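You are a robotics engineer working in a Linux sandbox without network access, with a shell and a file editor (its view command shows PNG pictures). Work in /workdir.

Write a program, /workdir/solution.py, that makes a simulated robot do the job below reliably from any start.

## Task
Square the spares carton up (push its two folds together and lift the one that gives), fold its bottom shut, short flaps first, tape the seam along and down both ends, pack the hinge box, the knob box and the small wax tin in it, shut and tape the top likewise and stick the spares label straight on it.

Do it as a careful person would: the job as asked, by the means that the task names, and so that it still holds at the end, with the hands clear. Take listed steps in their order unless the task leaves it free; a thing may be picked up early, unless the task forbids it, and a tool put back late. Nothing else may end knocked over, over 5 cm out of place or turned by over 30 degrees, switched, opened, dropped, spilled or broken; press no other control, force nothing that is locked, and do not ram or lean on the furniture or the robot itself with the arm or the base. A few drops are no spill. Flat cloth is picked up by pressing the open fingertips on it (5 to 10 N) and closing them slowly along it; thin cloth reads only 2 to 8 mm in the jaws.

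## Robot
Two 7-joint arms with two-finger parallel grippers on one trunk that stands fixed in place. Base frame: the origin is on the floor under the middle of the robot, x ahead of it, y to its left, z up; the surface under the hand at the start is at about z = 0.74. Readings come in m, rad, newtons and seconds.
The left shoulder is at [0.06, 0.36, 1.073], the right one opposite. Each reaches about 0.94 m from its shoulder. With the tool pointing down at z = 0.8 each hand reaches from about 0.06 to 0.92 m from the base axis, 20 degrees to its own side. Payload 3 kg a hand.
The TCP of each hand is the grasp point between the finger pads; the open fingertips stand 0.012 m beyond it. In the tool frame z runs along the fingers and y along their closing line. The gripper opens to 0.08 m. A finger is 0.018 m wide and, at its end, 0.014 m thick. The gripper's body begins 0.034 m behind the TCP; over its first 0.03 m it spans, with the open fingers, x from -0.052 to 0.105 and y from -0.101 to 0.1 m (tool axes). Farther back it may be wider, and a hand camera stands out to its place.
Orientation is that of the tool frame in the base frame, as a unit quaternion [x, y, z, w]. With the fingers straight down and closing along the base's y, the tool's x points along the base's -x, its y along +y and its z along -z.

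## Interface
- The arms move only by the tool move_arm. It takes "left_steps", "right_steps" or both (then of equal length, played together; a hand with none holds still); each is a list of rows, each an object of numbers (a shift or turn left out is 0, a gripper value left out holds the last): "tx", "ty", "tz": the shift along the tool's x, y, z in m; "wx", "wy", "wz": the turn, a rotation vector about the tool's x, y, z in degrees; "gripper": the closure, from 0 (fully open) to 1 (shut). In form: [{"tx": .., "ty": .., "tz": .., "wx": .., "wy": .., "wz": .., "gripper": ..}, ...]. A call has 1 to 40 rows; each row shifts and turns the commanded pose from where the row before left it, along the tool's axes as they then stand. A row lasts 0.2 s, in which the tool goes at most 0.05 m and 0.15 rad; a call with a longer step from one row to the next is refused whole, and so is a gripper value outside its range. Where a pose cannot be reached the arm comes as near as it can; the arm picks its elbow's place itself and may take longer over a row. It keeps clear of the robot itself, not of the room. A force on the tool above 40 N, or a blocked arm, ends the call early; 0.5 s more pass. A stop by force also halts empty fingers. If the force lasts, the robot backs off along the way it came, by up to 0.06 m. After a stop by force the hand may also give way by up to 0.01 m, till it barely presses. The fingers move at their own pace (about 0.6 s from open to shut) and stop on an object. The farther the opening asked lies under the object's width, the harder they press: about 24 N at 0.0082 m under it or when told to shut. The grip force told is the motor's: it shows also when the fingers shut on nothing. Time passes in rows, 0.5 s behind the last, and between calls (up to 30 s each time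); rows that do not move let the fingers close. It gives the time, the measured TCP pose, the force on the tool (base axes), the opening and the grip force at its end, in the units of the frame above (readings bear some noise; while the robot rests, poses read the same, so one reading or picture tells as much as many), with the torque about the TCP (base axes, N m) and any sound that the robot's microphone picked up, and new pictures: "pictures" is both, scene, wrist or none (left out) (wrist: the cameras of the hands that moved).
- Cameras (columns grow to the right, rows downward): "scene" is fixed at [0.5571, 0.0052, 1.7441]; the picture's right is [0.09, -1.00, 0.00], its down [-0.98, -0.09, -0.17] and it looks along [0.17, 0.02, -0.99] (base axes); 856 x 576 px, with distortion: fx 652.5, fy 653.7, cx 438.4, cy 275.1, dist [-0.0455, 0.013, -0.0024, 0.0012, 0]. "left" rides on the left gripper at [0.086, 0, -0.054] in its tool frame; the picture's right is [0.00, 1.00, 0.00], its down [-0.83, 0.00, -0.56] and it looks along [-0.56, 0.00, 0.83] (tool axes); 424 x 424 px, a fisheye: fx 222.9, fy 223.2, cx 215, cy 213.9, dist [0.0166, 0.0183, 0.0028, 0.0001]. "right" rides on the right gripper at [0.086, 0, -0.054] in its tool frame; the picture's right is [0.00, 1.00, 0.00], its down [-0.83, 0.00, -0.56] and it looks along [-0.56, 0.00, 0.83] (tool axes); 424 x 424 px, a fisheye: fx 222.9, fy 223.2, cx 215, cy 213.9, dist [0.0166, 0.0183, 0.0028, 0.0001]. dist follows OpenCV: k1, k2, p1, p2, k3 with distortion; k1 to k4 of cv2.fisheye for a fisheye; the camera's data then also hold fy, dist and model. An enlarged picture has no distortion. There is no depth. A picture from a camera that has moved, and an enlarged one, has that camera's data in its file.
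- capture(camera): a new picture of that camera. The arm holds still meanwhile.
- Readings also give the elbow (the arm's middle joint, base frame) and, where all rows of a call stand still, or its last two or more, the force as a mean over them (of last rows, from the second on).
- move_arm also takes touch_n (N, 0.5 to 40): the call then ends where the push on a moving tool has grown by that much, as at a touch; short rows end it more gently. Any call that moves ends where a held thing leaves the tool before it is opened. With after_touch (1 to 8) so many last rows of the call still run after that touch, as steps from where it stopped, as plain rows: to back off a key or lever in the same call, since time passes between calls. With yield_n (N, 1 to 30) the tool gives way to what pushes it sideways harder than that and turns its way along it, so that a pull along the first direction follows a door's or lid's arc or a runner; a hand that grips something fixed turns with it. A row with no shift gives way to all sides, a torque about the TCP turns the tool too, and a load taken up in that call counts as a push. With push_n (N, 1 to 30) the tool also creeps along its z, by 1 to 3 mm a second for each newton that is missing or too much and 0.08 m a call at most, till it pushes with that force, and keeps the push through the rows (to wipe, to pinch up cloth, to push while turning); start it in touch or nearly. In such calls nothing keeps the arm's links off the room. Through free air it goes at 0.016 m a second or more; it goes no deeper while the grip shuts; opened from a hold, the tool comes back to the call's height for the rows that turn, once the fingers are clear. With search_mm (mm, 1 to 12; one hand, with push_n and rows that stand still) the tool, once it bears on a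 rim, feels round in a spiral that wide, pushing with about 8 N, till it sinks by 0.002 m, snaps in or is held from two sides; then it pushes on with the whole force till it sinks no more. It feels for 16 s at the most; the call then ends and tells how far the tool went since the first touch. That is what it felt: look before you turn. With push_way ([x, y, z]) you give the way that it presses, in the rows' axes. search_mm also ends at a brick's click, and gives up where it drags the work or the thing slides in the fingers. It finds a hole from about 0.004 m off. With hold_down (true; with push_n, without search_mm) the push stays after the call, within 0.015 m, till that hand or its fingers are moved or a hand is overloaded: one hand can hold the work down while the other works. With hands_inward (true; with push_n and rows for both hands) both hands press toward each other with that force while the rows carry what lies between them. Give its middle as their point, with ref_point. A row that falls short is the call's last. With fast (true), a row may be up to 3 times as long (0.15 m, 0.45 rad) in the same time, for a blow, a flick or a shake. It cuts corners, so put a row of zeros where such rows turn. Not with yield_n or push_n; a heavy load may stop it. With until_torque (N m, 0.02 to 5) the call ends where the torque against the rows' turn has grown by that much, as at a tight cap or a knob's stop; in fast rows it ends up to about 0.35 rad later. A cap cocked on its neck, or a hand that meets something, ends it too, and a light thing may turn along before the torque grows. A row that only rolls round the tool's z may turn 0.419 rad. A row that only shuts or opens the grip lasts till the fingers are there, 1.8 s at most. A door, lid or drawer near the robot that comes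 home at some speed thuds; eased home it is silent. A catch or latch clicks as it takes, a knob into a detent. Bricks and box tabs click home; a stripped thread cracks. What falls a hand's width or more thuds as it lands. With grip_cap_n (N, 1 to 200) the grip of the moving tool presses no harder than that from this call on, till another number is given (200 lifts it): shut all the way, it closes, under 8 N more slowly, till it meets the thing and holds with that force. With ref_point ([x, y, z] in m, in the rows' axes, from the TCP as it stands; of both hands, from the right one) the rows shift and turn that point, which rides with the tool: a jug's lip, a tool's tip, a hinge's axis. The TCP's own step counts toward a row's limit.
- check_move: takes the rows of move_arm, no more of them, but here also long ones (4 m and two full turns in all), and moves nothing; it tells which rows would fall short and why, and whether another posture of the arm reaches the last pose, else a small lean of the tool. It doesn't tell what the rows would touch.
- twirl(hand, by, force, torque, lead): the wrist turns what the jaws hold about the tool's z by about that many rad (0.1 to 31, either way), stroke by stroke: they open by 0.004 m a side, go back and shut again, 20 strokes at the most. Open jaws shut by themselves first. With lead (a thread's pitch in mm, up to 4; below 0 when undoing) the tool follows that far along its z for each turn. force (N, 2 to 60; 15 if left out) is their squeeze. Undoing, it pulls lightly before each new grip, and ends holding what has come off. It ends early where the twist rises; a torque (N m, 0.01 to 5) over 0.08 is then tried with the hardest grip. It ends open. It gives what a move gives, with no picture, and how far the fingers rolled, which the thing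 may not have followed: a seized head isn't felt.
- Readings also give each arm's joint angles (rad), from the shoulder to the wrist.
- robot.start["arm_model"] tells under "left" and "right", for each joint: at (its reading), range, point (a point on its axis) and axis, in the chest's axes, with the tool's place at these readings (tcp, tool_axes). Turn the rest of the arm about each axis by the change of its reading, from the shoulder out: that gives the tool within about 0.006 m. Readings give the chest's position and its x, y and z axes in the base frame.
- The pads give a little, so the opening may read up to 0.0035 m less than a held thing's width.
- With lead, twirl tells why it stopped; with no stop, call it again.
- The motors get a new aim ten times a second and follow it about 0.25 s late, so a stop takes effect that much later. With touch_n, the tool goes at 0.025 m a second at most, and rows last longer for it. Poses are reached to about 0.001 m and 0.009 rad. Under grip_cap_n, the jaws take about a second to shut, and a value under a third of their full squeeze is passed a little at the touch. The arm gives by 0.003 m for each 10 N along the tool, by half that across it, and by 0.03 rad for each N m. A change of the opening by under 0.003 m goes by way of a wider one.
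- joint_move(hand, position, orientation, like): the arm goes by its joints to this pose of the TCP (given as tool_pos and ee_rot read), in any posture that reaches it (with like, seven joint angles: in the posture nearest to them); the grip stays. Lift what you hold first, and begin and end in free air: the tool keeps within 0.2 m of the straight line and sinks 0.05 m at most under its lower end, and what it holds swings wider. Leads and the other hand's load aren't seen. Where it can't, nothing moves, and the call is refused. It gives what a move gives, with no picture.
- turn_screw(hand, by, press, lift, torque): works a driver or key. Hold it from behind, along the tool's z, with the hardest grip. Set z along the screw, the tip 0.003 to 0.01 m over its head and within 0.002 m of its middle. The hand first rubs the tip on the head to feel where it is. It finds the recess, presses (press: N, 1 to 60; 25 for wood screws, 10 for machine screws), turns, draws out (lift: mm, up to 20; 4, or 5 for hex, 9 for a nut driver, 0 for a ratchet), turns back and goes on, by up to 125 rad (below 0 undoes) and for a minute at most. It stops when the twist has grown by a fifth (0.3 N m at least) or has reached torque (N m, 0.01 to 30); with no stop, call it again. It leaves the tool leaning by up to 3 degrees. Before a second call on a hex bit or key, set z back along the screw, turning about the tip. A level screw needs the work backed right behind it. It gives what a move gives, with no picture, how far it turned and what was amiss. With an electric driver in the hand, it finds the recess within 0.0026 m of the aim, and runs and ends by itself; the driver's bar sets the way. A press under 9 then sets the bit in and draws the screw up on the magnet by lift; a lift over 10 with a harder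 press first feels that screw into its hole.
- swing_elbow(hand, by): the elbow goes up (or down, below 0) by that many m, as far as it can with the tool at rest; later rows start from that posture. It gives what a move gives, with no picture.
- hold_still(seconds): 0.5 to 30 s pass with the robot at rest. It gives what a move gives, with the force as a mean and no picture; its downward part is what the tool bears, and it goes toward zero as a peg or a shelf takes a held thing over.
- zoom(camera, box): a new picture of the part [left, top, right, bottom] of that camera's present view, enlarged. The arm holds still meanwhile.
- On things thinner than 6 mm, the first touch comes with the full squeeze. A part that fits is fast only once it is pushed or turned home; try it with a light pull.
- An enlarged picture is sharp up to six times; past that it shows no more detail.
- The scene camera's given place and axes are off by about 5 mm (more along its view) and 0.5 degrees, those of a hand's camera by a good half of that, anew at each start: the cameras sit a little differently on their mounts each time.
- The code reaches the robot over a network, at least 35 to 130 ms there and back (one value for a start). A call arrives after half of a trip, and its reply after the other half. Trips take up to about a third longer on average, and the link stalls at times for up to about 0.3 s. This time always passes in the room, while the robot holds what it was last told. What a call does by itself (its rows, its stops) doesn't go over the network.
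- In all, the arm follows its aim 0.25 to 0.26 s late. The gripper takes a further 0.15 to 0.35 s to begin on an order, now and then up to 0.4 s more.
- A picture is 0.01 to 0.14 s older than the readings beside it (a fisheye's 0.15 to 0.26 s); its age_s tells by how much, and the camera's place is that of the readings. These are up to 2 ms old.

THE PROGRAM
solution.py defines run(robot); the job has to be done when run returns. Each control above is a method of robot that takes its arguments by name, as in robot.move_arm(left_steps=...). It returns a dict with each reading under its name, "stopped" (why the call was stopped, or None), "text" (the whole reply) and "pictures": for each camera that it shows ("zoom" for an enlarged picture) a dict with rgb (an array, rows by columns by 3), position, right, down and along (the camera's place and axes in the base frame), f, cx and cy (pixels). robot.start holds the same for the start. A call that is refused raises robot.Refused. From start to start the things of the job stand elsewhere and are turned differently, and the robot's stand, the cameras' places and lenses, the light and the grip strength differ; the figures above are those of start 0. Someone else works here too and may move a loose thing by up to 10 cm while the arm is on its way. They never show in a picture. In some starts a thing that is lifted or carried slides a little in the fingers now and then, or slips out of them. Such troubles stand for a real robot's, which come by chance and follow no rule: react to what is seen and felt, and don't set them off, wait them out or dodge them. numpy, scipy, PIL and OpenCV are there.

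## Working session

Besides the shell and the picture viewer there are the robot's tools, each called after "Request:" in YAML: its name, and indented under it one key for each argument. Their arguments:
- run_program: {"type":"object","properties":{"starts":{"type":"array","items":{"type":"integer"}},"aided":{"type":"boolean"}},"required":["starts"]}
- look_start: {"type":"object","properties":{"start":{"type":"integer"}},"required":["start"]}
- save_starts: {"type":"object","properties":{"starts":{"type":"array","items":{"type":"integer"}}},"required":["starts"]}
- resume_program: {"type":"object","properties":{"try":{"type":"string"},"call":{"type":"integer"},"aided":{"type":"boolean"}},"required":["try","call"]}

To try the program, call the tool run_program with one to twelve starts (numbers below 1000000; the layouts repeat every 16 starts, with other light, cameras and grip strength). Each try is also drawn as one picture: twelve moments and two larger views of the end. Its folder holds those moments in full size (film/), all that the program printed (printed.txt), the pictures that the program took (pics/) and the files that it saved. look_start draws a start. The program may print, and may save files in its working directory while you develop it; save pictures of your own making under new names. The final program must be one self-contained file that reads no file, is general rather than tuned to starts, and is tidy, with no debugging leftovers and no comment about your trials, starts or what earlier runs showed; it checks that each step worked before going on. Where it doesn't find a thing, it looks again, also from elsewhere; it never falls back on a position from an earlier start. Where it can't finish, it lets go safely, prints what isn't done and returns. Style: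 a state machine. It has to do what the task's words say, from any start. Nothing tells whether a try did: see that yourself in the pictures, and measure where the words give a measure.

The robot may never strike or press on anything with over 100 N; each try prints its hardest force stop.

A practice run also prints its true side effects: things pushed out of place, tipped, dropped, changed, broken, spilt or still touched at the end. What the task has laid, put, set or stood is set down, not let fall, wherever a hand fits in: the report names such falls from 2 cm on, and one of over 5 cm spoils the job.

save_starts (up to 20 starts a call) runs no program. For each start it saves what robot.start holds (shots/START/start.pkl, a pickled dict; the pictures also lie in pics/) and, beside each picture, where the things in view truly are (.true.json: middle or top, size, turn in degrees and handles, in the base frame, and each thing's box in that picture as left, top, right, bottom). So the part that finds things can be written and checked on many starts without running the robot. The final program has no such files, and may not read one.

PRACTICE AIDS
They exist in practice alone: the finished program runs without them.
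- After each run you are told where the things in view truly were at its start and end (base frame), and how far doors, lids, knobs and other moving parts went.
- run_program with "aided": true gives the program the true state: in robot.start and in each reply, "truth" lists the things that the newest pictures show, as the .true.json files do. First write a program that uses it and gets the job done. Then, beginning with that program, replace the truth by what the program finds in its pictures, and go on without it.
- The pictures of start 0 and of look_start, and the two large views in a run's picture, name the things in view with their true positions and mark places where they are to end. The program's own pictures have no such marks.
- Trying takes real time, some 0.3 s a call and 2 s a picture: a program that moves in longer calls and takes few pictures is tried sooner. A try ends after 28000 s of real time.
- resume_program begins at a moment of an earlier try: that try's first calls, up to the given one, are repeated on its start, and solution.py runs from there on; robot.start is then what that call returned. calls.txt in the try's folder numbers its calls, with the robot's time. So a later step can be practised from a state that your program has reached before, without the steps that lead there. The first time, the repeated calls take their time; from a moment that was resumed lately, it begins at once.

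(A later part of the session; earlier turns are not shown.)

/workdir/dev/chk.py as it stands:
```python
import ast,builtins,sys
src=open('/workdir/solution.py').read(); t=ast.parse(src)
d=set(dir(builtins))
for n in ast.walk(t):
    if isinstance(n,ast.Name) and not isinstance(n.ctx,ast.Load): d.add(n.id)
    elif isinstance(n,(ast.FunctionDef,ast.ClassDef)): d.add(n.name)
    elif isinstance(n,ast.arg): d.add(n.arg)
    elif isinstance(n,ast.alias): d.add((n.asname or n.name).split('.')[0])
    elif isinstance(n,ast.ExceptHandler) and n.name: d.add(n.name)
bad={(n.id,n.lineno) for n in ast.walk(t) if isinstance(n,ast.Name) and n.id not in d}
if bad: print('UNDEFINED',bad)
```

```bash
cd /workdir; sed -n 420,802p src/p3.py
```

```text
            (-0.03, 28, 28, 0.003, 22, 35), (-0.03, 36, 35, 0.002, 28, 40), (-0.03, 45, 43, 0.002, 33, 44),
            (-0.03, 54, 50, 0.002, 38, 45), (-0.03, 68, 67, 0.002, 45, 45))], step=0.014)
        self.both([on_folds(flat, -0.04, 50, 52, 0.001, 35, 45), on_folds(flat, -0.06, 35, 50, 0.001, 28, 45)], step=0.014)
        left, right = on_folds(flat, -0.09, 5, 50, 0.001, 22, 45)
        self.both([on_folds(flat, -0.08, 20, 50, 0.001, 24, 45), (left, right)], step=0.014)
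        self.arms.move(right=shifted(right, [0, -0.06, -0.01]), step=0.008)
        self.arms.move(left=shifted(left, [0, 0.03, 0]), step=0.008)
        self.both([(pose([0.6, self.places[FLAT][1] + 0.26, 1.02], down(45)),
                    pose([0.6, self.places[FLAT][1] - 0.3, 1.05], down(-45)))])
        x, y, yaw, _ = self.places[FLAT]
        self.inspect(Carton("lying", x, y - 0.03, yaw, shear=55))
        return self.stand_up

    def stand_up(self):
        """Pinches the upper bottom flap and tips the tube away from the robot, so that it stands bottom up."""
        tube = self.carton
        height = 2 * HALF_WIDTH * sin(tube.shear) + 1.5 * BOARD
        hinge, pivot = np.array([-0.051, -HALF_WIDTH * cos(tube.shear), height]), np.array([0.13, 0, 0])
        start = np.array([tube.x, tube.y, tube.yaw])
        end = np.array([STATION_X - 0.133 - height / 2, self.station_y, 0])

        def tipped(angle):
            rotation = rot(Y, angle / 2 - 45) @ down(90)
            spot = pivot + rot(Y, angle) @ (hinge - pivot) - 0.062 * rotation[:, 2]
            return standing(*(start + (end - start) * angle / 90)) @ pose(spot, rotation)

        pinch = standing(*start) @ pose(hinge + [-0.052, 0, 0.003], rot(Y, -45) @ down(90))
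        self.stand_by("left")
        self.arms.move(right=[shifted(pinch, [-0.06, 0, 0.08]), shifted(pinch, [-0.06, 0, 0])], width=0.056)
        self.arms.move(right=pinch, step=0.015)
        if not 0.0015 < self.arms.grip("right", 0) < 0.012:
            self.arms.grip("right", 0.056)
            self.arms.move(right=shifted(pinch, [-0.06, 0, 0]), step=0.015)
            raise Setback("the fingers missed the flap")
        self.arms.move(right=[tipped(angle) for angle in (0, 10, 20, 30, 45, 60, 75, 90)], step=0.025)
        self.arms.grip("right", 0.04)
        self.inspect(Carton("inverted", STATION_X + 0.025, self.station_y + 0.02, -95, shear=tube.shear, back=-8))
        if self.carton.posture != "inverted":
            raise Setback("the tube did not stand up")
        self.tick_off("square the carton up")
        return self.fold_short_flaps

    def fold_short_flaps(self):
        """Folds both short flaps in at once, well past level; that also pulls the tube square."""
        carton = self.carton

        def hands(fold, radius, off=0.0):
            squared = np.interp(fold, (0, 10, 20, 32, 45, 60, 75), (0, 0.1, 0.35, 0.6, 0.83, 0.93, 1))
            shear = carton.shear + squared * (90 - carton.shear)
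            return [on_short_flap(carton, side, shear, fold, radius, off) for side in (1, -1)]

        ready = hands(0, 0.055, 0.02)
        self.both([[raised(hand, 0.05) for hand in ready], ready], width=OPEN)
        self.both([hands(*row) for row in ((0, 0.055), (10, 0.055), (20, 0.055), (32, 0.055), (45, 0.055), (60, 0.053),
                                           (75, 0.05), (90, 0.048), (105, 0.048), (118, 0.05))], step=0.007)
        self.both([hands(105, 0.048), hands(90, 0.048), hands(70, 0.048), [raised(hand, 0.06) for hand in hands(70, 0.048)]],
                  step=0.012)
        self.inspect(replace(carton, shear=88, ends=(67, 67)))
        if abs(self.carton.shear - 90) > 10 or min(self.carton.ends) < 40:
            raise Setback("the short flaps did not stay folded")
        return self.turn_lengthwise

    def swivel(self, y, yaw):
        """Slides and turns the standing carton to a place by its front flap."""
        for _ in range(3):
            carton = self.carton
            start, end = np.array([carton.x, carton.y, carton.yaw]), np.array([STATION_X, y, yaw])
            if np.linalg.norm(end[:2] - start[:2]) < 0.02 and abs(end[2] - start[2]) < 6:
                return
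            hinge = pose([0, -HALF_WIDTH - BOARD / 2, carton.long_hinge], rot(X, -max(carton.front, 0)))
            pinch = hinge @ pose([0, 0, 0.065], down(180))
            way = [standing(*(start + share * (end - start))) @ pinch for share in np.linspace(0, 1, 8)]
            self.stand_by("left")
            self.arms.move(right=backed(way[0], 0.06), width=0.045)
            self.arms.move(right=way[0], step=0.015)
            if not 0.0015 < self.arms.grip("right", 0) < 0.012:
                raise Setback("the fingers missed the flap")
            self.arms.move(right=way, step=0.02, turn=0.1)
            self.arms.grip("right", 0.04)
            self.inspect(replace(carton, x=STATION_X, y=y, yaw=yaw))
        raise Setback("the carton will not turn")

    def turn_lengthwise(self):
        """Turns the seam to point away from the robot, the way that the tape will run."""
        self.swivel(min(self.station_y, max(self.station_y - 0.05, 0)), 0)
        return self.spread_back_flap if self.carton.back > -18 else self.fold_long_flaps

    def spread_back_flap(self):
        """Bends the back flap outward to make room for a hand, while the other hand steadies the carton."""
        carton = self.carton

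        def hands(back, front, back_off=0.0, front_off=0.0):
            return (on_long_flap(carton, 1, back, 0.066, 12, back_off, inside=True),
                    on_long_flap(carton, -1, front, 0.045, 8, front_off, inside=True))

        ready = hands(max(carton.back, 0), max(carton.front, 0), 0.008, 0.012)
        self.both([[raised(hand, 0.06) for hand in ready], ready], width=0.04)
        self.both([hands(*row) for row in ((0, 2), (-15, -5), (-30, -6), (-45, -6), (-65, -5))], step=0.012)
        self.both([hands(-65, 0, 0.04, 0.008)], step=0.012)
        self.inspect(replace(carton, front=-2, back=-29))
        if self.carton.back > -15:
            raise Setback("the back flap did not stay spread")
        return self.pack if self.unpacked and carton.posture == "upright" else self.fold_long_flaps

    def fold_long_flaps(self):
        """Holds the short flaps down till the front flap lies over them, then brings the back flap in."""
        carton, arms = self.carton, self.arms

        def holder(height, y=0.02):
            return carton.frame @ touching([0, y, carton.short_hinge + BOARD + height], down(-90))

        def edge(*folds, radius=0.078):
            return [on_front_edge(carton, max(fold, carton.front), radius) for fold in folds]

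        self.both([(holder(0.09), *edge(-90, radius=0.13)), (holder(0.045), *edge(-90, radius=0.095))],
                  width={"left": OPEN, "right": 0.04})
        arms.move(right=edge(-90, radius=0.09) + edge(-90), step=0.006)
        arms.move(left=holder(-0.002), step=0.012)
        arms.move(right=edge(12, 24, 36), step=0.008)
        arms.move(left=[holder(0.02, 0.028), holder(0.06, 0.06), holder(0.1, 0.14)], step=0.015)
        ready = on_long_flap(carton, 1, carton.back, 0.07, 38, 0.015)
        self.both([(shifted(ready, [0, 0.02, 0.05]), *edge(46)), (shifted(ready, [0, 0.01, 0.025]), *edge(56)),
                   (ready, on_long_flap(carton, -1, 58, 0.066, 38))], width=0.04, step=0.025)
        arms.rest("right")
        if arms.force("right")[2] < 1.5:
            raise Setback("the fingers slid off the front flap")
        if arms.move(left=[on_long_flap(carton, 1, fold, 0.068, 38) for fold in (carton.back, -10, 10, 25, 40, 55)], touch_n=18):
            raise Setback("the back flap is jammed")
        return self.crease_long_flaps()

    def crease_long_flaps(self):
        """With a hand on each long flap, folds them flat and lets them spring back part of the way."""
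        carton = self.carton

        def hands(fold, radius, lean, off):
            return [on_long_flap(carton, side, fold, radius, lean, off) for side in (1, -1)]

        self.both([hands(58, 0.066, 40, 0), hands(70, 0.06, 40, -0.001), hands(80, 0.055, 40, -0.002),
                   hands(90, 0.052, 40, -0.003)], step=0.008)
        self.both([hands(70, 0.06, 40, 0), hands(45, 0.065, 40, 0.01), hands(20, 0.1, 30, 0.02)], step=0.02)
        self.inspect(replace(carton, shear=90, front=45, back=45, ends=(87, 87)))
        if min(self.carton.front, self.carton.back) < 36:
            raise Setback("the long flaps did not stay folded")
        self.tick_off("fold the top shut" if carton.posture == "upright" else "fold the bottom shut")
        return self.tape_seam

    def refold_long_flaps(self):
        """Takes up two long flaps that already lie part of the way over the short ones."""
        carton = self.carton

        def hands(off):
            return [on_long_flap(carton, side, fold, 0.066, 40, off) for side, fold in ((1, carton.back), (-1, carton.front))]

        self.both([[raised(hand, 0.05) for hand in hands(0.02)], hands(0.012)], width=0.04)
        self.both([hands(0)], step=0.008)
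        return self.crease_long_flaps()

    def hold_shut(self):
        """Comes down astride the seam with the left hand, closing its fingers as the flaps sink."""
        carton, radius = self.carton, 0.066

        def astride(height):
            return carton.frame @ touching([-0.035, 0, carton.top + height], rot(Y, -20) @ down(0), across=FINGER_HALF_WIDTH)

        def width(fold):
            return 2 * (HALF_WIDTH - radius * sin(fold) + BOARD * cos(fold))

        self.arms.move(left=[astride(0.11), astride(0.067)], width=width(40))
        for fold in (44, 54, 66, 80):
            self.arms.move(left=astride(radius * cos(fold)), step=0.005, width=width(fold))
        self.arms.press("left", astride(-0.005), 17)

    def over_gun_place(self):
        return pose([0.6, self.places[GUN][1] + 0.06, 1.03], down(0))

    def put_gun_back(self):
        """Lifts the gun clear of the carton, if it is at work there, and lays it where it was."""
        hand = self.arms.at("right")
        if hand[2, 2] > -0.5:
            x, _, height = carry(np.linalg.inv(self.carton.frame) @ hand @ np.linalg.inv(GUN_GRASP), GUN_ROLLER)
            self.arms.move(right=[raised(hand, max(self.carton.top + 0.055 - height, 0)),
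                                  with_gun(self.carton, max(x, -0.04), 0.07, 45, -0.16)], step=0.03, turn=0.1)
            self.arms.move(right=self.over_gun_place(), step=0.03, turn=0.1)
        self.set_down("right", self.places[GUN])

    def tape_seam(self):
        """Rolls the gun up the far wall, along the seam and down the near wall, and tips it to cut the tape."""
        carton, arms = self.carton, self.arms

        def gun(x, height, slope, y=0.0):
            return with_gun(carton, x, height, slope, y)

        def beside_seam(height):
            return carton.frame @ touching([0, 0.06, carton.top + height], rot(X, -42) @ down(-90), across=FINGER_HALF_WIDTH)

        self.hold_shut()
        self.pick_up("right", GUN, lambda place: standing(*place) @ GUN_GRASP, 0.022)
        arms.move(right=[aloft(arms.at("right"), 0.97), self.over_gun_place(), gun(0.145, 0.06, 45, -0.2), gun(0.145, 0.04, 92)],
                  step=0.03, turn=0.1)
        arms.move(right=gun(0.138, -0.053, 92), step=0.02)
        arms.sounds = ""
        for wall in (0.12, 0.117, 0.114):
            arms.move(right=gun(wall, -0.053, 92), step=0.004)
            if "rip" in arms.sounds:
                break
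        else:
            arms.move(right=gun(0.145, -0.053, 92), step=0.01)
            raise Setback("the tape did not take")
        corner = [gun(wall - 0.0085 + 0.008 * cos(angle), 0.001 + 0.008 * sin(angle), 92) for angle in (0, 30, 60, 90)]
        arms.move(right=[gun(wall, -0.001, 92), *corner, gun(0.1, 0.009, 92)], step=0.006)
        arms.move(right=gun(0.06, 0.009, 85), step=0.008)
        lifted = shifted(arms.aim["left"], [-0.01, 0, 0.05])
        arms.move(left=[lifted, pose(lifted[:3, 3] + [-0.02, 0.04, 0], down(-45)), shifted(beside_seam(0.05), [-0.04, 0.03, 0]),
                        beside_seam(0.02)])
        arms.press("left", beside_seam(-0.004), 16)
        arms.move(right=[gun(-0.02, 0.007, 55), gun(-0.1, 0.003, 22)], step=0.015)
        arms.move(right=[gun(x, height, 22) for x, height in ((-0.112, 0.003), (-0.122, 0), (-0.127, -0.007), (-0.124, -0.016),
                                                              (-0.119, -0.02))], step=0.003)
        arms.move(right=gun(-0.119, -0.053, 22), step=0.006)
        arms.sounds = ""
        for slope in (40, 50, 56, 62, 70):
            arms.move(right=gun(-0.12 - 0.00045 * max(slope - 50, 0), -0.053, slope), step=0.008)
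            if "snap" in arms.sounds:
                break
        arms.move(right=gun(-0.16, -0.053, slope), step=0.008)
        arms.move(right=gun(-0.16, 0.06, 55), left=shifted(arms.aim["left"], [0, 0.04, 0.1]))
        self.put_gun_back()
        self.inspect(replace(carton, front=90, back=90, ends=(90, 90)))
        if min(self.carton.front, self.carton.back) < 75:
            raise Setback("the tape does not hold the flaps")
        self.tick_off("tape the top" if carton.posture == "upright" else "tape the bottom")
        return self.fetch_label if carton.posture == "upright" else self.turn_over

    def turn_over(self):
        """Squeezes the carton between both hands, lifts it and rolls it over onto its taped bottom."""
        carton, middle = self.carton, 0.075
        grip = carton.top - middle + 0.002

        def hands(*args):
            return on_long_walls(carton, *args)

        self.both([[carton.frame @ pose([0, 0.17 * side, 0.3], down(-90 * side)) for side in (1, -1)],
                   hands(0.22, -180, -38, 0.04), hands(grip, -180, -38, 0.02)], width=OPEN)
        self.both([hands(grip, -180, -38, -0.005)], step=0.005)
        self.both([hands(grip + 0.03, -180, -38, -0.005)], step=0.01)
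        self.both([hands(0.2, -180, 0, -0.0045)], step=0.02, turn=0.08)
        self.both([hands(0.2, roll, 0, -0.0045) for roll in (-135, -90, -45, 0)], turn=0.12)
        self.both([hands(middle + 0.03, 0, 24, -0.0045)], step=0.02, turn=0.08)
        self.both([hands(middle - 0.005, 0, 24, -0.0045)], touch_n=3)
        apart = [shifted(self.arms.at(hand), [0, 0.03 * side, 0.005]) for hand, side in SIDE.items()]
        self.both([apart], step=0.008)
        self.both([[raised(hand, 0.1) for hand in apart],
                   [carton.frame @ pose([0, 0.22 * side, 0.3], down(70 * side)) for side in (1, -1)]])
        self.inspect(Carton("upright", carton.x, carton.y, carton.yaw))
        if self.carton.posture != "upright":
            raise Setback("the carton did not turn over")
        return self.spread_back_flap

    def pack(self):
        """Puts the next item on the carton's floor: the boxes go to the two ends and the tin between them."""
        item, carton, arms = self.unpacked[0], self.carton, self.arms
        x, roll, lowest = {HINGES: (0, 25, 0.036), KNOBS: (0.005, -7, 0.046), TIN: (0.003, 3, 0.03)}[item]
        self.stand_by("right")
        self.pick_up("left", item, lambda place: self.grasp_for("left", item, place, 10), item.size[1])
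        arms.move(left=[aloft(arms.at("left"), TABLE + 0.26), in_carton(carton, x, 0.26, roll), in_carton(carton, x, 0.2, roll)],
                  step=0.03)
        arms.move(left=in_carton(carton, x, lowest, roll), touch_n=4)
        if arms.at("left")[2, 3] > TABLE + lowest + 0.05:
            raise Setback(f"the {item.name} does not go in")
        self.release("left")
        self.unpacked.remove(item)
        if item is not TIN:
            self.push_to_end(0 if item is HINGES else 24)
        arms.move(left=[raised(arms.at("left"), 0.02), in_carton(carton, 0, 0.21, 0)], step=0.02)
        self.inspect()
        if self.unpacked:
            return self.pack
        self.tick_off("pack the carton")
        return self.turn_crosswise

    def push_to_end(self, roll):
        """Gets the shut fingers down beside the box just packed and opens them in the middle of the carton."""
        carton, arms = self.carton, self.arms
        arms.move(left=[raised(arms.at("left"), 0.03), in_carton(carton, 0, 0.078, roll)], step=0.012)
        arms.grip("left", 0)
        if arms.move(left=in_carton(carton, 0, 0.04, roll), touch_n=6) and arms.at("left")[2, 3] > TABLE + 0.048:
            return
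        if not arms.move(left=in_carton(carton, 0, 0.04, 0), touch_n=10):
            arms.grip("left", OPEN)
            arms.grip("left", 0.05)

    def turn_crosswise(self):
        """Turns the carton so that each hand has a short flap before it."""
        if abs(self.carton.yaw + 90) > 20:
            self.swivel(self.station_y, -90)
        return self.fold_short_flaps

    def fetch_label(self):
        """Scoops up the end of the label that stands out of its feeder, pinches it and draws the label off."""
        def hand(place, x, height, width=0.05):
            return pinching(standing(*place[:2], place[2] + 90, TABLE + FEEDER_HEIGHT), x, height, 60, width)

        self.stand_by("left")
        place = self.close_in("right", LABEL, lambda place: backed(hand(place, -0.05, 0), 0.13), 0.05)
        self.arms.move(right=[hand(place, -0.075, height) for height in (0.03, -0.014)], step=0.012)
        self.arms.move(right=[hand(place, -0.049, -0.014), hand(place, -0.039, 0.014)], step=0.006)
        for width in (0.036, 0.022, 0.008, 0):
            self.arms.move(right=hand(place, -0.039, 0.014, width), width=width)
        self.arms.move(right=hand(place, -0.06, 0.06, 0), step=0.012)
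        if LABEL.fit(self.views(right=hand(place, -0.09, 0.16, 0)), place)[1] > 0.6:
            raise Setback("the label stayed in its feeder")
        return self.stick_label

    def stick_label(self):
        """Lays the label along the front flap, its far end first, and presses it on from there."""
        carton, arms = self.carton, self.arms
        frame = carton.frame @ pose([0, -HALF_WIDTH / 2, carton.top])
        arms.move(right=[pinching(frame, -0.002, height, 45) for height in (0.16, 0.1)], step=0.03)
        self.views(left=gaze(frame[:3, 3] + [0, 0, 0.04], -90, 50, 0.3))
        arms.move(right=[pinching(frame, x, height, 45) for x, height in (
            (-0.002, 0.076), (-0.008, 0.07), (-0.022, 0.048), (-0.032, 0.02))], step=0.006)
        arms.rest("left", "right", pictures="wrist")
        for width in (0.012, 0.024):
            arms.move(right=pinching(frame, -0.032, 0.02, 45, width), width=width)
        arms.rest("left", "right", pictures="wrist")
        arms.move(right=pinching(frame, -0.06, 0.016, 45, 0.024), step=0.004)
        arms.rest("left", "right", pictures="wrist")
        arms.move(right=pinching(frame, -0.09, 0.016, 45, 0.024), step=0.006)
        arms.rest("left", "right", pictures="wrist")
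        arms.move(right=pinching(frame, -0.11, 0.06, 45, 0.024), step=0.012)
        self.stand_by("left")
        return self.press_label

    def press_label(self):
        carton, arms = self.carton, self.arms
        frame = carton.frame @ pose([0, -HALF_WIDTH / 2, carton.top])

        def dab(x, height):
            return frame @ touching([x, 0, height], down(0))

        arms.move(right=[dab(-0.03, 0.08), dab(0.048, 0.03)], width=0.03)
        for x in np.linspace(0.048, -0.048, 7):
            arms.move(right=[dab(x, 0.012), dab(x, -0.004)], step=0.006)
            arms.move(right=dab(x, 0.012), step=0.01)
        views = self.inspect()
        middle = carry(self.carton.frame, [0, -HALF_WIDTH / 2, self.carton.top])
        place, score = LABEL.fit(views, [*middle[:2], self.carton.yaw - 90, middle[2] - FEEDER_HEIGHT])
        if score < 0.4 or abs(wrap(place[2] - self.carton.yaw + 90)) > 8:
            raise Setback("the label is not seen to sit straight")
        self.tick_off("stick the label on")
        self.stand_by(*SIDE)
        return None

    def take_stock(self):
        """After a setback: finds the loose things again, sees how far the carton has got and goes on from there."""
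        if self.station_y is None:
            return self.survey
        self.find([GUN, *self.unpacked])
        if self.carton is None:
            x, y, yaw, _ = self.places[FLAT]
            try:
                self.inspect(Carton("lying", x, y - 0.03, yaw, shear=55))
            except Setback:
                self.find([FLAT])
                return self.clear_space
        else:
            self.inspect(*self.carton.sequels())
        carton = self.carton
        upright = carton.posture == "upright"
        if carton.posture == "lying":
            return self.stand_up
        self.tick_off("square the carton up")
        if min(carton.front, carton.back) > 75:
            return self.fetch_label if upright else self.turn_over
        if min(carton.front, carton.back) > 18:
            return self.tape_seam if min(carton.front, carton.back) > 36 else self.refold_long_flaps
        if upright and self.unpacked:
            return self.pack if carton.back < -15 else self.spread_back_flap
        return self.turn_lengthwise if min(carton.ends) > 40 else self.turn_crosswise


def run(robot):
    Job(robot).run()
```

```bash
cd /workdir; cat dev/harness.py dev/b.py dev/lg.py dev/x2.py; ls runs | tail -20
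```

```text
# ---- development harness
import pickle as _pk, base64 as _b64
_RESUMES = []
_STOP = ()
_PEEK = ()
_log = open("log.txt", "w", buffering=1)
np.set_printoptions(precision=3, suppress=True, linewidth=200)
_THINGS = {t.name: t for t in (*ITEMS, GUN, LABEL, FLAT)}


def _brief(ts):
    T = {t["name"].replace("spares carton ", ""): t for t in ts}
    o = ""
    if "inside" in T: o += f"in{np.array(T['inside']['top'])} y{T['inside']['yaw']:.0f}"
    for k, t in T.items():
        if "now" in t and (abs(t["now"]) > 3.5 or "wall" in k) and k not in ("back wall", "right wall"): o += f" {''.join(w[0] for w in k.split())}{t['now']:.0f}"
    for k in _WATCH:
        if k in T: o += f" {k[-4:]}{np.array(T[k]['centre'])} y{T[k]['yaw']:.0f} t{T[k]['tilt']}"
    return o


_WATCH = []


class _Proxy:
    state = None

    def __init__(s, robot):
        s.r, s.start, s.Refused, s.n, s.last, s.truth, s.joints = robot, robot.start, robot.Refused, 0, robot.start, [], []

    def __getattr__(s, name):
        def call(**kw):
            import sys
            f, chain = sys._getframe(1), []
            while f and f.f_code.co_name != "step":
                if f.f_code.co_name not in ("play", "move", "both"): chain.append(f"{f.f_code.co_name}:{f.f_lineno}")
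                f = f.f_back
            s.n += 1
            peek = name == 'move_arm' and s.state in _PEEK and 'pictures' not in kw
            if peek: kw['pictures'] = 'scene'
            r = s.last = getattr(s.r, name)(**kw)
            o = f"  {s.n} t{r['time']:.0f} {'<'.join(chain[:3])}"
            for h in SIDE:
                if h + "_steps" in kw:
                    o += f" {h[0].upper()}{np.array(r[h + '_tool_pos'])} f{np.round(r[h + '_ft_force'], 1)} w{r[h + '_grip_width'] * 1000:.1f}"
            for h in SIDE:
                if len(kw.get(h + "_steps", [])) == 1 and r[h + "_grip_force"] > 5: o += f" g{r[h + '_grip_force']:.0f}"
            if name == "joint_move": o += f" JM {np.round(kw['like'], 1)} -> {np.round(r[kw['hand'] + '_joint angles'], 1)}"
            if r.get("heard"): o += " HEARD " + str(r["heard"])[:60]
            if r["stopped"]: o += " TOUCH" + r["stopped"][14:18] if "as much" in r["stopped"] else " STOP " + r["stopped"][11:100]
            for k in r:
                if k not in s.start and k not in ("heard", "stopped", "text", "pictures", "truth") and not any(w in k for w in ("mean", "allow", "stops so", "stopped in")): o += f" [{k[:90]}: {str(r[k])[:40]}]"
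            s.joints.append((s.n, r["time"], {k: r[k] for k in r if "joint angles" in k or "elbow" in k or "tool_pos" in k or "ee_rot" in k or "moment" in k}))
            _pk.dump(s.joints, open("joints.pkl", "wb"))
            if kw.get("pictures") and r.get("truth"):
                s.truth.append((s.n, r["truth"])); _pk.dump(s.truth, open("truth.pkl", "wb"))
            print(o, file=_log)
            if peek: print('    T ' + _brief(r.get('truth') or []), file=_log)
            return r
        return call


def _enc(v):
    if isinstance(v, Thing): return ("T", v.name)
    if isinstance(v, Carton): return ("C", v.posture, [float(x) for x in v.numbers()])
    if isinstance(v, dict): return ("D", [(_enc(k), _enc(x)) for k, x in v.items()])
    if isinstance(v, np.ndarray): return ("A", v.tolist())
    if isinstance(v, (list, tuple)): return ("L" if isinstance(v, list) else "U", [_enc(x) for x in v])
    return ("V", float(v) if isinstance(v, np.floating) else v)


def _dec(v):
    k = v[0]
    if k == "T": return _THINGS[v[1]]
    if k == "C": return Carton(v[1], 0, 0, 0).adjusted(v[2])
    if k == "D": return {_dec(a): _dec(b) for a, b in v[1]}
    if k == "A": return np.array(v[1])
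    if k in "LU": return (list if k == "L" else tuple)(_dec(x) for x in v[1])
    return v[1]


_fit = fit
def fit(views, colour, model, guess, *a, **k):
    n, sc = _fit(views, colour, model, guess, *a, **k)
    if sc > 0.45: print(f"    fit {colour} {n[:8]} score {sc:.2f} from {np.array(guess[:3])}", file=_log)
    return n, sc


class _Dev(Job):
    begun = False

    def step(s, state):
        p = s.arms.robot
        name = state.__name__
        if name in _STOP and s.begun: return None
        s.begun = name != 'survey' or s.begun
        p.state = name
        print(f"STATE {name} after call {p.n} t{p.last['time']:.0f} {s.carton.posture if s.carton else ''}", file=_log)
        d = {k: v for k, v in s.__dict__.items() if k not in ("arms", "begun") and not callable(v)}
        with open("states.txt", "a") as f: print(repr((p.n, name, _enc(d), _enc(s.arms.aim), _enc(s.arms.load))), file=f)
        try:
            return state()
        except Exception as e:
            print(f"SETBACK {name}: {e!r}", file=_log)
            raise


def run(robot):
    p = _Proxy(robot)
    job = _Dev(p)
    if _RESUMES:
        def far(e):
            aim = _dec(e[1][3])
            return sum(np.linalg.norm(aim[h][:3, 3] - robot.start[h + "_tool_pos"]) for h in SIDE) + 0.001 * abs(e[0] - robot.start["time"])
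        p.n, name, d, aim, load = min(_RESUMES, key=far)[1]
        job.__dict__.update(_dec(d)); job.arms.aim, job.arms.load = _dec(aim), _dec(load)
        first = getattr(job, name)
        def survey():
            del job.survey
            return first
        job.survey = survey
    job.run()
# b.py [final | RUN:CALL[:state] ...] [stop=STATE,..] [peek=STATE,..] [extra=file] : build solution.py
import sys,glob,subprocess,ast,re
a=[x for x in sys.argv[1:] if '=' not in x]; o=dict(x.split('=') for x in sys.argv[1:] if '=' in x)
s=''.join(open(f'/workdir/src/p{i}.py').read()+('\n' if i<3 else '') for i in (1,2,3))
if a[:1]!=['final']:
    h=open('/workdir/dev/harness.py').read(); R=[]
    for spec in a:
        run,call,*st=spec.split(':')
        rows=[ast.literal_eval(l) for l in open(f'/workdir/runs/{run}/states.txt')]
        r=list([r for r in rows if r[0]==int(call)][-1])
        if st: r[1]=st[0]
        t=float(re.search(rf'after call {call} t(\d+)',open(f'/workdir/runs/{run}/log.txt').read())[1])
        R.append((t,tuple(r))); print('resume',run,r[:2],t)
    h=h.replace('_RESUMES = []','_RESUMES = '+repr(R))
    for k in ('stop','peek'):
        if k in o: h=h.replace(f'_{k.upper()} = ()',f'_{k.upper()} = {o[k].split(",")!r}')
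    if 'extra' in o: h+=open('/workdir/dev/'+o['extra']).read()
    s+=h
open('/workdir/solution.py','w').write(s); subprocess.run(['python3','/workdir/dev/chk.py'])
# lg.py RUN from to  | lg.py RUN s (summary)
import sys,re
L=open(f'/workdir/runs/{sys.argv[1]}/log.txt').read().splitlines(); n=0
def c(l):
    l=re.sub(r' \[stop(s so|ped in).*','',l); l=re.sub(r'(:\d+)?<(tape_seam|pack|run|swivel|turn_lengthwise):\d+','',l)
    l=re.sub(r' \[(left|right) joints allow.*?\]\]','',l); l=re.sub(r'\[ +','[',l); l=re.sub(r' +\]',']',l); l=re.sub(r' +',' ',l); l=re.sub(r'(?<![0-9])0\.(?=\d)','.',l)
    l=re.sub(r'STOP stopped in row (\d+) \((.)\w+ hand\): the force on the tool changed by as much',r'TOUCH\2\1',l); l=l.replace('STOP stopped in ','STOP ')
    l=re.sub(r'(rest|grip|views|press):\d+<',r'\1<',l); l=re.sub(r'<(clear_space|table_views):\d+','',l); return l.strip()
for l in L:
    m=re.match(r'  (\d+) t',l)
    if m: n=int(m[1])
    if sys.argv[2]=='s':
        if l.startswith('STATE'): print(l.split()[1]+'@'+l.split()[4],end=' ')
        elif 'SETBACK' in l or ('STOP' in l and 'as much' not in l) or 'outside' in l: print('\n  ',c(l)[:230])
    elif sys.argv[2]=='f':
        if 'fit '+(sys.argv[3] if sys.argv[3:] else '') in l: print(n,c(l))
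    elif int(sys.argv[2])<=n<=int(sys.argv[3]) and 'rest:' not in l.split('<')[0]+'' or (int(sys.argv[2])<=n<=int(sys.argv[3]) and 'views' not in l): print(c(l)[:200])
print()

_WATCH = ["red tape gun"]
Job.TRIES = 2


def ends_look(self):
    c = self.carton
    self.views(left=[aloft(self.arms.at("left")), gaze(carry(c.frame, [0.113, 0, c.top - 0.03]), -125, 45, 0.22)],
               right=[aloft(self.arms.at("right")), gaze(carry(c.frame, [-0.113, 0, c.top - 0.03]), 40, 45, 0.24)])


def tape_seam(self):
    carton, arms = self.carton, self.arms
    def gun(x, height, slope, y=0.0): return with_gun(carton, x, height, slope, y)
    def beside_seam(height): return carton.frame @ touching([0, 0.06, carton.top + height], rot(X, -42) @ down(-90), across=FINGER_HALF_WIDTH)
    def go(*a, step=0.004, peek=False):
        arms.move(right=gun(*a), step=step)
        heard = arms.reply.get("heard") or ""
        arms.play({"right_steps": [{}] * 4}, dict(pictures="scene") if peek else {})
        R = carry(np.linalg.inv(carton.frame) @ arms.at("right") @ np.linalg.inv(GUN_GRASP), GUN_ROLLER) - [0, 0, carton.top]
        print(f"  P {a} at {np.round(R * 1000, 1)} F{np.round(arms.force('right'), 1)} w{arms.width('right') * 1000:.1f} g{arms.reply['right_grip_force']:.0f} {heard} | {arms.reply.get('heard') or ''}",
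              _brief(arms.reply.get("truth") or []) if peek else "", file=_log)
    self.hold_shut()
    self.pick_up("right", GUN, lambda place: standing(*place) @ GUN_GRASP, 0.022)
    arms.move(right=[aloft(arms.at("right"), 0.97), self.over_gun_place(), gun(0.145, 0.06, 45, -0.2), gun(0.145, 0.04, 92)], step=0.03, turn=0.1)
    arms.move(right=gun(0.138, -0.053, 92), step=0.02)
    arms.sounds = ""
    go(0.135, -0.053, 92, peek=True)
    for wall in (0.127, 0.125, 0.123, 0.121, 0.119, 0.116): go(wall, -0.053, 92, step=0.002, peek=wall == 0.116)
    for h in (-0.045, -0.03, -0.015, -0.001): go(wall, h, 92)
    for a in (30, 60, 90): go(round(wall - 0.008 + 0.008 * cos(a), 4), round(-0.001 + 0.008 * sin(a), 4), 92)
    go(0.1, 0.007, 92); go(0.08, 0.007, 88); go(0.06, 0.007, 85, peek=True)
    lifted = shifted(arms.aim["left"], [-0.01, 0, 0.05])
    arms.move(left=[lifted, pose(lifted[:3, 3] + [-0.02, 0.04, 0], down(-45)), shifted(beside_seam(0.05), [-0.04, 0.03, 0]), beside_seam(0.02)])
    arms.press("left", beside_seam(-0.004), 16)
    go(-0.02, 0.005, 55, step=0.015); go(-0.1, 0.002, 22, step=0.015)
    for x, h in ((-0.112, 0.002), (-0.12, 0), (-0.124, -0.007), (-0.121, -0.016), (-0.117, -0.02)): go(x, h, 22, step=0.003)
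    go(-0.117, -0.035, 22); go(-0.117, -0.053, 22, peek=True)
    arms.sounds = ""
    for slope in (32, 40, 50, 56, 62, 70):
        go(-0.118 - 0.00045 * max(slope - 50, 0), -0.053, slope, step=0.008)
        if "snap" in arms.sounds and slope >= 50: break
    arms.move(right=gun(-0.16, -0.053, slope), step=0.008)
    arms.move(right=gun(-0.16, 0.06, 55), left=shifted(arms.aim["left"], [0, 0.04, 0.1]))
    self.put_gun_back()
    self.inspect(replace(carton, front=90, back=90, ends=(90, 90)))
    ends_look(self)
    return None
Job.tape_seam = tape_seam
030_start0
030_start3
030_start9
031_start9
032_start9
033_start9
034_start9
035_start9
036_start200
036_start205
036_start208
036_start209
036_start213
036_start219
037_start200
038_start219
039_start200
039_start209
039_start213
039_start219
```

```bash
cd /workdir; python3 dev/lg.py 039_start200 s; grep -n "STATE fold_long" runs/039_start200/log.txt | head; awk '/STATE fold_long_flaps/{c++} c==1' runs/039_start200/log.txt | head -60 | cut -c1-220
```

```text
survey@0 clear_space@6 clear_space@18 clear_space@29 place_flat@29 square_up@37 stand_up@50 fold_short_flaps@60 turn_lengthwise@65 spread_back_flap@74 fold_long_flaps@79 
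   SETBACK fold_long_flaps: Setback('the long flaps did not stay folded')
take_stock@94 turn_lengthwise@98 
   104 t254 grip R[.642 -.101 .991] f[.3 .7 .5] w21.5 STOP row 1 (right hand): the force on the tool passed its limit at 40 N (the readings are from

   SETBACK turn_lengthwise: Setback('the arm stopped in row 1 (right hand): the force on the tool passed its limit at 40 N (the readings are from after the stop); the commanded pose is now the measured one')
take_stock@106 turn_lengthwise@110 spread_back_flap@110 
   112 t283 spread_back_flap:1089 L[.643 .069 1.01] f[-.1 -.3 -.2] w39.8 R[.64 -.116 .981] f[-.4 -.1 1.5] w40.2 STOP row 7 (left hand): the force on the tool passed its limit at 49 N (the readings are from

   SETBACK spread_back_flap: Setback('the arm stopped in row 7 (left hand): the force on the tool passed its limit at 49 N (the readings are from after the stop); the commanded pose is now the measured one')
take_stock@114 turn_lengthwise@120 spread_back_flap@120 fold_long_flaps@125 
   SETBACK fold_long_flaps: Setback('the long flaps did not stay folded')

129:STATE fold_long_flaps after call 79 t191 inverted
281:STATE fold_long_flaps after call 125 t316 inverted
STATE fold_long_flaps after call 79 t191 inverted
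  80 t198 fold_long_flaps:1106 L[ 0.643 -0.03   0.979] f[ 0.1 -0.2  1.1] w79.6 R[ 0.638 -0.142  1.026] f[ 0.4  0.4 -0.1] w40.1
    T in[ 0.637 -0.054  0.916] y-2 bbf-30 rbf65 lbf67 lw86
  81 t200 fold_long_flaps:1108 R[ 0.639 -0.142  1.016] f[-1.4 -0.3  9.1] w40.2
    T in[ 0.637 -0.054  0.916] y-2 bbf-30 rbf65 lbf67 lw86
  82 t201 fold_long_flaps:1109 L[ 0.643 -0.03   0.933] f[ 1.3 -0.2  2.2] w79.7
    T in[ 0.638 -0.055  0.916] y-2 rbf89 lbf89 bbf-34 lw88
  83 t204 fold_long_flaps:1110 R[ 0.641 -0.093  1.003] f[-0.8 -1.7  9. ] w40.4
    T in[ 0.638 -0.053  0.916] y-2 fbf34 rbf90 lbf90 bbf-34 lw88
  84 t207 fold_long_flaps:1111 L[0.647 0.09  1.034] f[ 1.1 -0.2 -0.3] w79.7
    T in[ 0.638 -0.053  0.916] y-2 fbf36 bbf-30 rbf82 lbf88 lw88
  85 t210 fold_long_flaps:1113 L[0.648 0.091 0.981] f[-0.2  0.4  0. ] w39.8 R[ 0.642 -0.077  0.978] f[-0.4  0.3  4.2] w39.9
    T in[ 0.638 -0.054  0.916] y-2 fbf57 bbf-30 rbf86 lbf89 lw88
  86 t211 rest:232<fold_long_flaps:1115 R[ 0.642 -0.077  0.978] f[-0.6 -1.3  4.4] w40.0
    T in[ 0.638 -0.054  0.916] y-2 fbf57 bbf-30 rbf86 lbf89 lw88
  87 t216 fold_long_flaps:1118 L[ 0.643 -0.024  0.978] f[-0.3  0.9  0.3] w39.8
    T in[ 0.637 -0.113  0.916] y-2 bbf10 rbf83 lbf87 fbf31 lw89
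  88 t218 crease_long_flaps:1129<fold_long_flaps:1120 L[ 0.644 -0.017  0.943] f[0.8 6.5 8.5] w39.8 R[ 0.642 -0.084  0.944] f[-1.  -7.1 12.5] w40.0
    T in[ 0.638 -0.11   0.916] y-2 bbf19 rbf84 lbf86 fbf32 lw89
  89 t221 crease_long_flaps:1131<fold_long_flaps:1120 L[0.645 0.032 1.031] f[ 0.5  0.1 -0.5] w39.8 R[ 0.638 -0.132  1.031] f[0.2 0.4 0.1] w40.0
    T in[ 0.637 -0.096  0.916] y-2 fbf31 bbf8 rbf84 lbf86 lw89
  90 t223 views:716<inspect:765<crease_long_flaps:1132 L[0.555 0.102 1.175] f[ 0.8  0.5 -0.7] w39.8 R[ 0.554 -0.201  1.175] f[-0.1 -0.5  0.6] w40.0
    T in[ 0.637 -0.096  0.916] y-2 fbf31 bbf8 lbf86 rbf84 lw89
  91 t224 rest:232<views:717<inspect:765 L[0.555 0.102 1.175] f[-1.3 -0.1  0.3] w39.8 R[ 0.554 -0.201  1.175] f[-0.1  0.2 -0.2] w40.0
  92 t225 lift_elbow:239<inspect:768<crease_long_flaps:1132 JM [ 0.4 -0.2  0.   2.2  0.5  0.9 -0.9] -> [ 0.4 -0.2  0.   2.2  0.4  0.8 -0.8]
    fit shaded card [ 0.639 -0.094 -1.938 88.48  28.085  6.828 86.777 87.136] score 0.67 from [ 0.642 -0.05  -2.273]
    fit shaded card [ 0.639 -0.094 -1.741 88.529 28.148 54.447 87.424 87.161] score 0.51 from [ 0.639 -0.094 -1.938]
SETBACK fold_long_flaps: Setback('the long flaps did not stay folded')
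  93 t227 let_go:701<run:678<run:1498 L[0.556 0.102 1.175] f[-0.3  0.6 -0.4] w39.8
    T in[ 0.637 -0.096  0.916] y-2 fbf31 bbf8 lbf86 rbf84 lw89
  94 t228 let_go:701<run:678<run:1498 R[ 0.554 -0.201  1.175] f[-0.3  0.2  0.7] w40.0
    T in[ 0.637 -0.096  0.916] y-2 fbf31 bbf8 lbf86 rbf84 lw89
STATE take_stock after call 94 t228 inverted
  95 t230 views:716<table_views:724<find:741 L[0.609 0.261 1.127] f[-0.3 -0.2  0.2] w39.8 R[ 0.61  -0.26   1.127] f[ 0.3 -0.1  0.7] w40.0
  96 t232 rest:232<views:717<table_views:724 L[0.609 0.261 1.127] f[0.6 0.  0.2] w39.8 R[ 0.61  -0.26   1.127] f[ 0.2  0.4 -0.8] w40.0
    fit red [ 0.71  -0.571 99.649  0.74 ] score 0.80 from [ 0.714 -0.571 99.595]
    fit green [  0.819   0.38  128.316   0.74 ] score 0.94 from [  0.82    0.38  127.663]
    fit blue [ 0.722  0.281 86.939  0.74 ] score 0.83 from [ 0.72   0.28  87.116]
    fit yellow [ 0.582  0.277 -0.603  0.74 ] score 0.62 from [ 0.584  0.278 -0.365]
    fit yellow [ 0.583  0.279 -0.561  0.74 ] score 1.00 from [ 0.584  0.278 -0.365]
  97 t234 views:716<inspect:765<take_stock:1358 L[0.552 0.056 1.174] f[-0.7  0.8 -0.1] w39.8 R[ 0.551 -0.246  1.174] f[ 0.2  0.3 -0.3] w40.0
  98 t235 rest:232<views:717<inspect:765 L[0.552 0.057 1.174] f[-0.2  0.3 -0.1] w39.8 R[ 0.551 -0.246  1.174] f[-0.3  0.   0. ] w40.0
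    fit shaded card [ 0.639 -0.094 -2.215 88.482 27.905  6.476 86.42  87.539] score 0.71 from [ 0.639 -0.094 -1.938]
    fit shaded card [ 0.638 -0.094 -2.083 88.459 -2.501  6.223 66.058 67.508] score 0.56 from [ 0.639 -0.094 -1.938]
    fit shaded card [ 0.639 -0.094 -2.077 88.438 -2.502  6.368 66.05  67.501] score 0.56 from [ 0.639 -0.094 -1.938]
    fit shaded card [ 0.638 -0.094 -2.221 88.47  27.915  6.37  79.304 80.428] score 0.70 from [ 0.639 -0.094 -1.938]
    fit shaded card [ 0.638 -0.094 -2.08  88.575 28.003 40.173 86.541 87.294] score 0.61 from [ 0.639 -0.094 -1.938]
    fit shaded card [ 0.639 -0.094 -2.208 88.47  27.907  6.482 86.533 87.632] score 0.71 from [ 0.639 -0.094  0.   ]
    fit shaded card [ 0.637 -0.098 -2.223 88.493 -2.484  1.517  3.259 -0.323] score 0.63 from [ 0.639 -0.094 -1.938]
    fit shaded card [ 0.639 -0.094 -2.215 88.482 27.905  6.476 86.42  87.539] score 0.71 from [ 0.639 -0.094 -1.938]
    fit shaded card [ 0.639 -0.094 -2.217 88.488 27.908  6.479 86.421 87.536] score 0.71 from [ 0.639 -0.094 -2.215]
    fit shaded card [ 0.638 -0.094 -2.081 88.454 -2.501  6.224 66.058 67.506] score 0.56 from [ 0.639 -0.094 -2.215]
    fit shaded card [ 0.639 -0.094 -2.077 88.439 -2.502  6.365 66.054 67.496] score 0.56 from [ 0.639 -0.094 -2.215]
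    fit shaded card [ 0.638 -0.094 -2.218 88.472 27.915  6.37  79.303 80.431] score 0.70 from [ 0.639 -0.094 -2.215]
    fit shaded card [ 0.638 -0.094 -2.095 88.567 28.008 38.053 86.597 87.301] score 0.61 from [ 0.639 -0.094 -2.215]
    fit shaded card [ 0.639 -0.094 -2.217 88.488 27.908  6.479 86.421 87.536] score 0.71 from [ 0.639 -0.094 -2.215]
    fit shaded card [ 0.639 -0.094 -2.217 88.488 27.908  6.479 86.421 87.536] score 0.71 from [ 0.639 -0.094 -2.215]
    fit shaded card [ 0.639 -0.094 -2.217 88.488 27.908  6.479 86.421 87.536] score 0.71 from [ 0.639 -0.094 -2.215]
    fit shaded card [ 0.637 -0.098 -2.195 88.434 -2.485  1.688  2.969 -0.269] score 0.62 from [ 0.639 -0.094 -2.215]
    fit shaded card [ 0.639 -0.094 -2.217 88.488 27.908  6.479 86.421 87.536] score 0.71 from [ 0.639 -0.094 -2.215]
```

```bash
cd /workdir; grep -n "def fold_long_flaps" -A48 runs/036_start200/solution.py | head -80; ls runs/039_start200
```

```text
1090:    def fold_long_flaps(self):
1091-        """Holds the short flaps down till the front flap lies over them, then folds both long flaps flat."""
1092-        carton = self.carton
1093-
1094-        def holder(height, y=0.02):
1095-            return carton.frame @ touching([0, y, carton.short_hinge + BOARD + height], down(-90))
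1096-
1097-        self.both([(holder(0.09), on_front_edge(carton, carton.front, 0.13)),
1098-                   (holder(0.045), on_front_edge(carton, carton.front, 0.095))], width={"left": OPEN, "right": 0.04})
1099-        self.arms.move(left=holder(-0.002), step=0.012)
1100-        self.arms.move(right=[on_front_edge(carton, carton.front, radius) for radius in (0.09, 0.079)], step=0.006)
1101-        self.arms.move(right=[on_front_edge(carton, fold, 0.078) for fold in (12, 24, 36)], step=0.008)
1102-        self.arms.move(left=[holder(0.02, 0.028), holder(0.06, 0.06), holder(0.1, 0.14)], step=0.015)
1103-        ready = on_long_flap(carton, 1, carton.back, 0.07, 38, 0.015)
1104-        self.both([(shifted(ready, [0, 0.02, 0.05]), self.arms.aim["right"]), (ready, on_long_flap(carton, -1, 38, 0.072, 34))],
1105-                  width=0.04)
1106-        self.arms.move(left=[on_long_flap(carton, 1, fold, 0.07, 38) for fold in (carton.back, -10, 10, 25, 40)], step=0.01)
1107-
1108-        def hands(fold, radius, lean, off):
1109-            return [on_long_flap(carton, side, fold, radius, lean, off) for side in (1, -1)]
1110-
1111-        self.both([hands(55, 0.066, 40, 0), hands(70, 0.06, 40, -0.001), hands(80, 0.055, 40, -0.002),
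1112-                   hands(90, 0.052, 40, -0.003)], step=0.008)
1113-        self.both([hands(70, 0.06, 40, 0), hands(45, 0.065, 40, 0.01), hands(20, 0.1, 30, 0.02)], step=0.02)
1114-        self.inspect(replace(carton, shear=90, front=45, back=45, ends=(87, 87)))
1115-        if min(self.carton.front, self.carton.back) < 30:
1116-            raise Setback("the long flaps did not stay folded")
1117-        self.tick_off("fold the top shut" if carton.posture == "upright" else "fold the bottom shut")
1118-        return self.tape_seam
1119-
1120-    def hold_shut(self):
1121-        """Comes down astride the seam with the left hand, closing its fingers as the flaps sink."""
1122-        carton, radius = self.carton, 0.066
1123-
1124-        def astride(height):
1125-            return carton.frame @ touching([-0.035, 0, carton.top + height], rot(Y, -20) @ down(0), across=FINGER_HALF_WIDTH)
1126-
1127-        def width(fold):
1128-            return 2 * (HALF_WIDTH - radius * sin(fold) + BOARD * cos(fold))
1129-
1130-        self.arms.move(left=[astride(0.11), astride(0.067)], width=width(40))
1131-        for fold in (44, 54, 66, 80):
1132-            self.arms.move(left=astride(radius * cos(fold)), step=0.005, width=width(fold))
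1133-        self.arms.press("left", astride(-0.005), 17)
1134-
1135-    def over_gun_place(self):
1136-        return pose([0.6, self.places[GUN][1] + 0.06, 1.03], down(0))
1137-
1138-    def put_gun_back(self):
calls.txt
film
film.png
joints.pkl
log.txt
pics
printed.txt
solution.py
states.txt
truth.pkl
```

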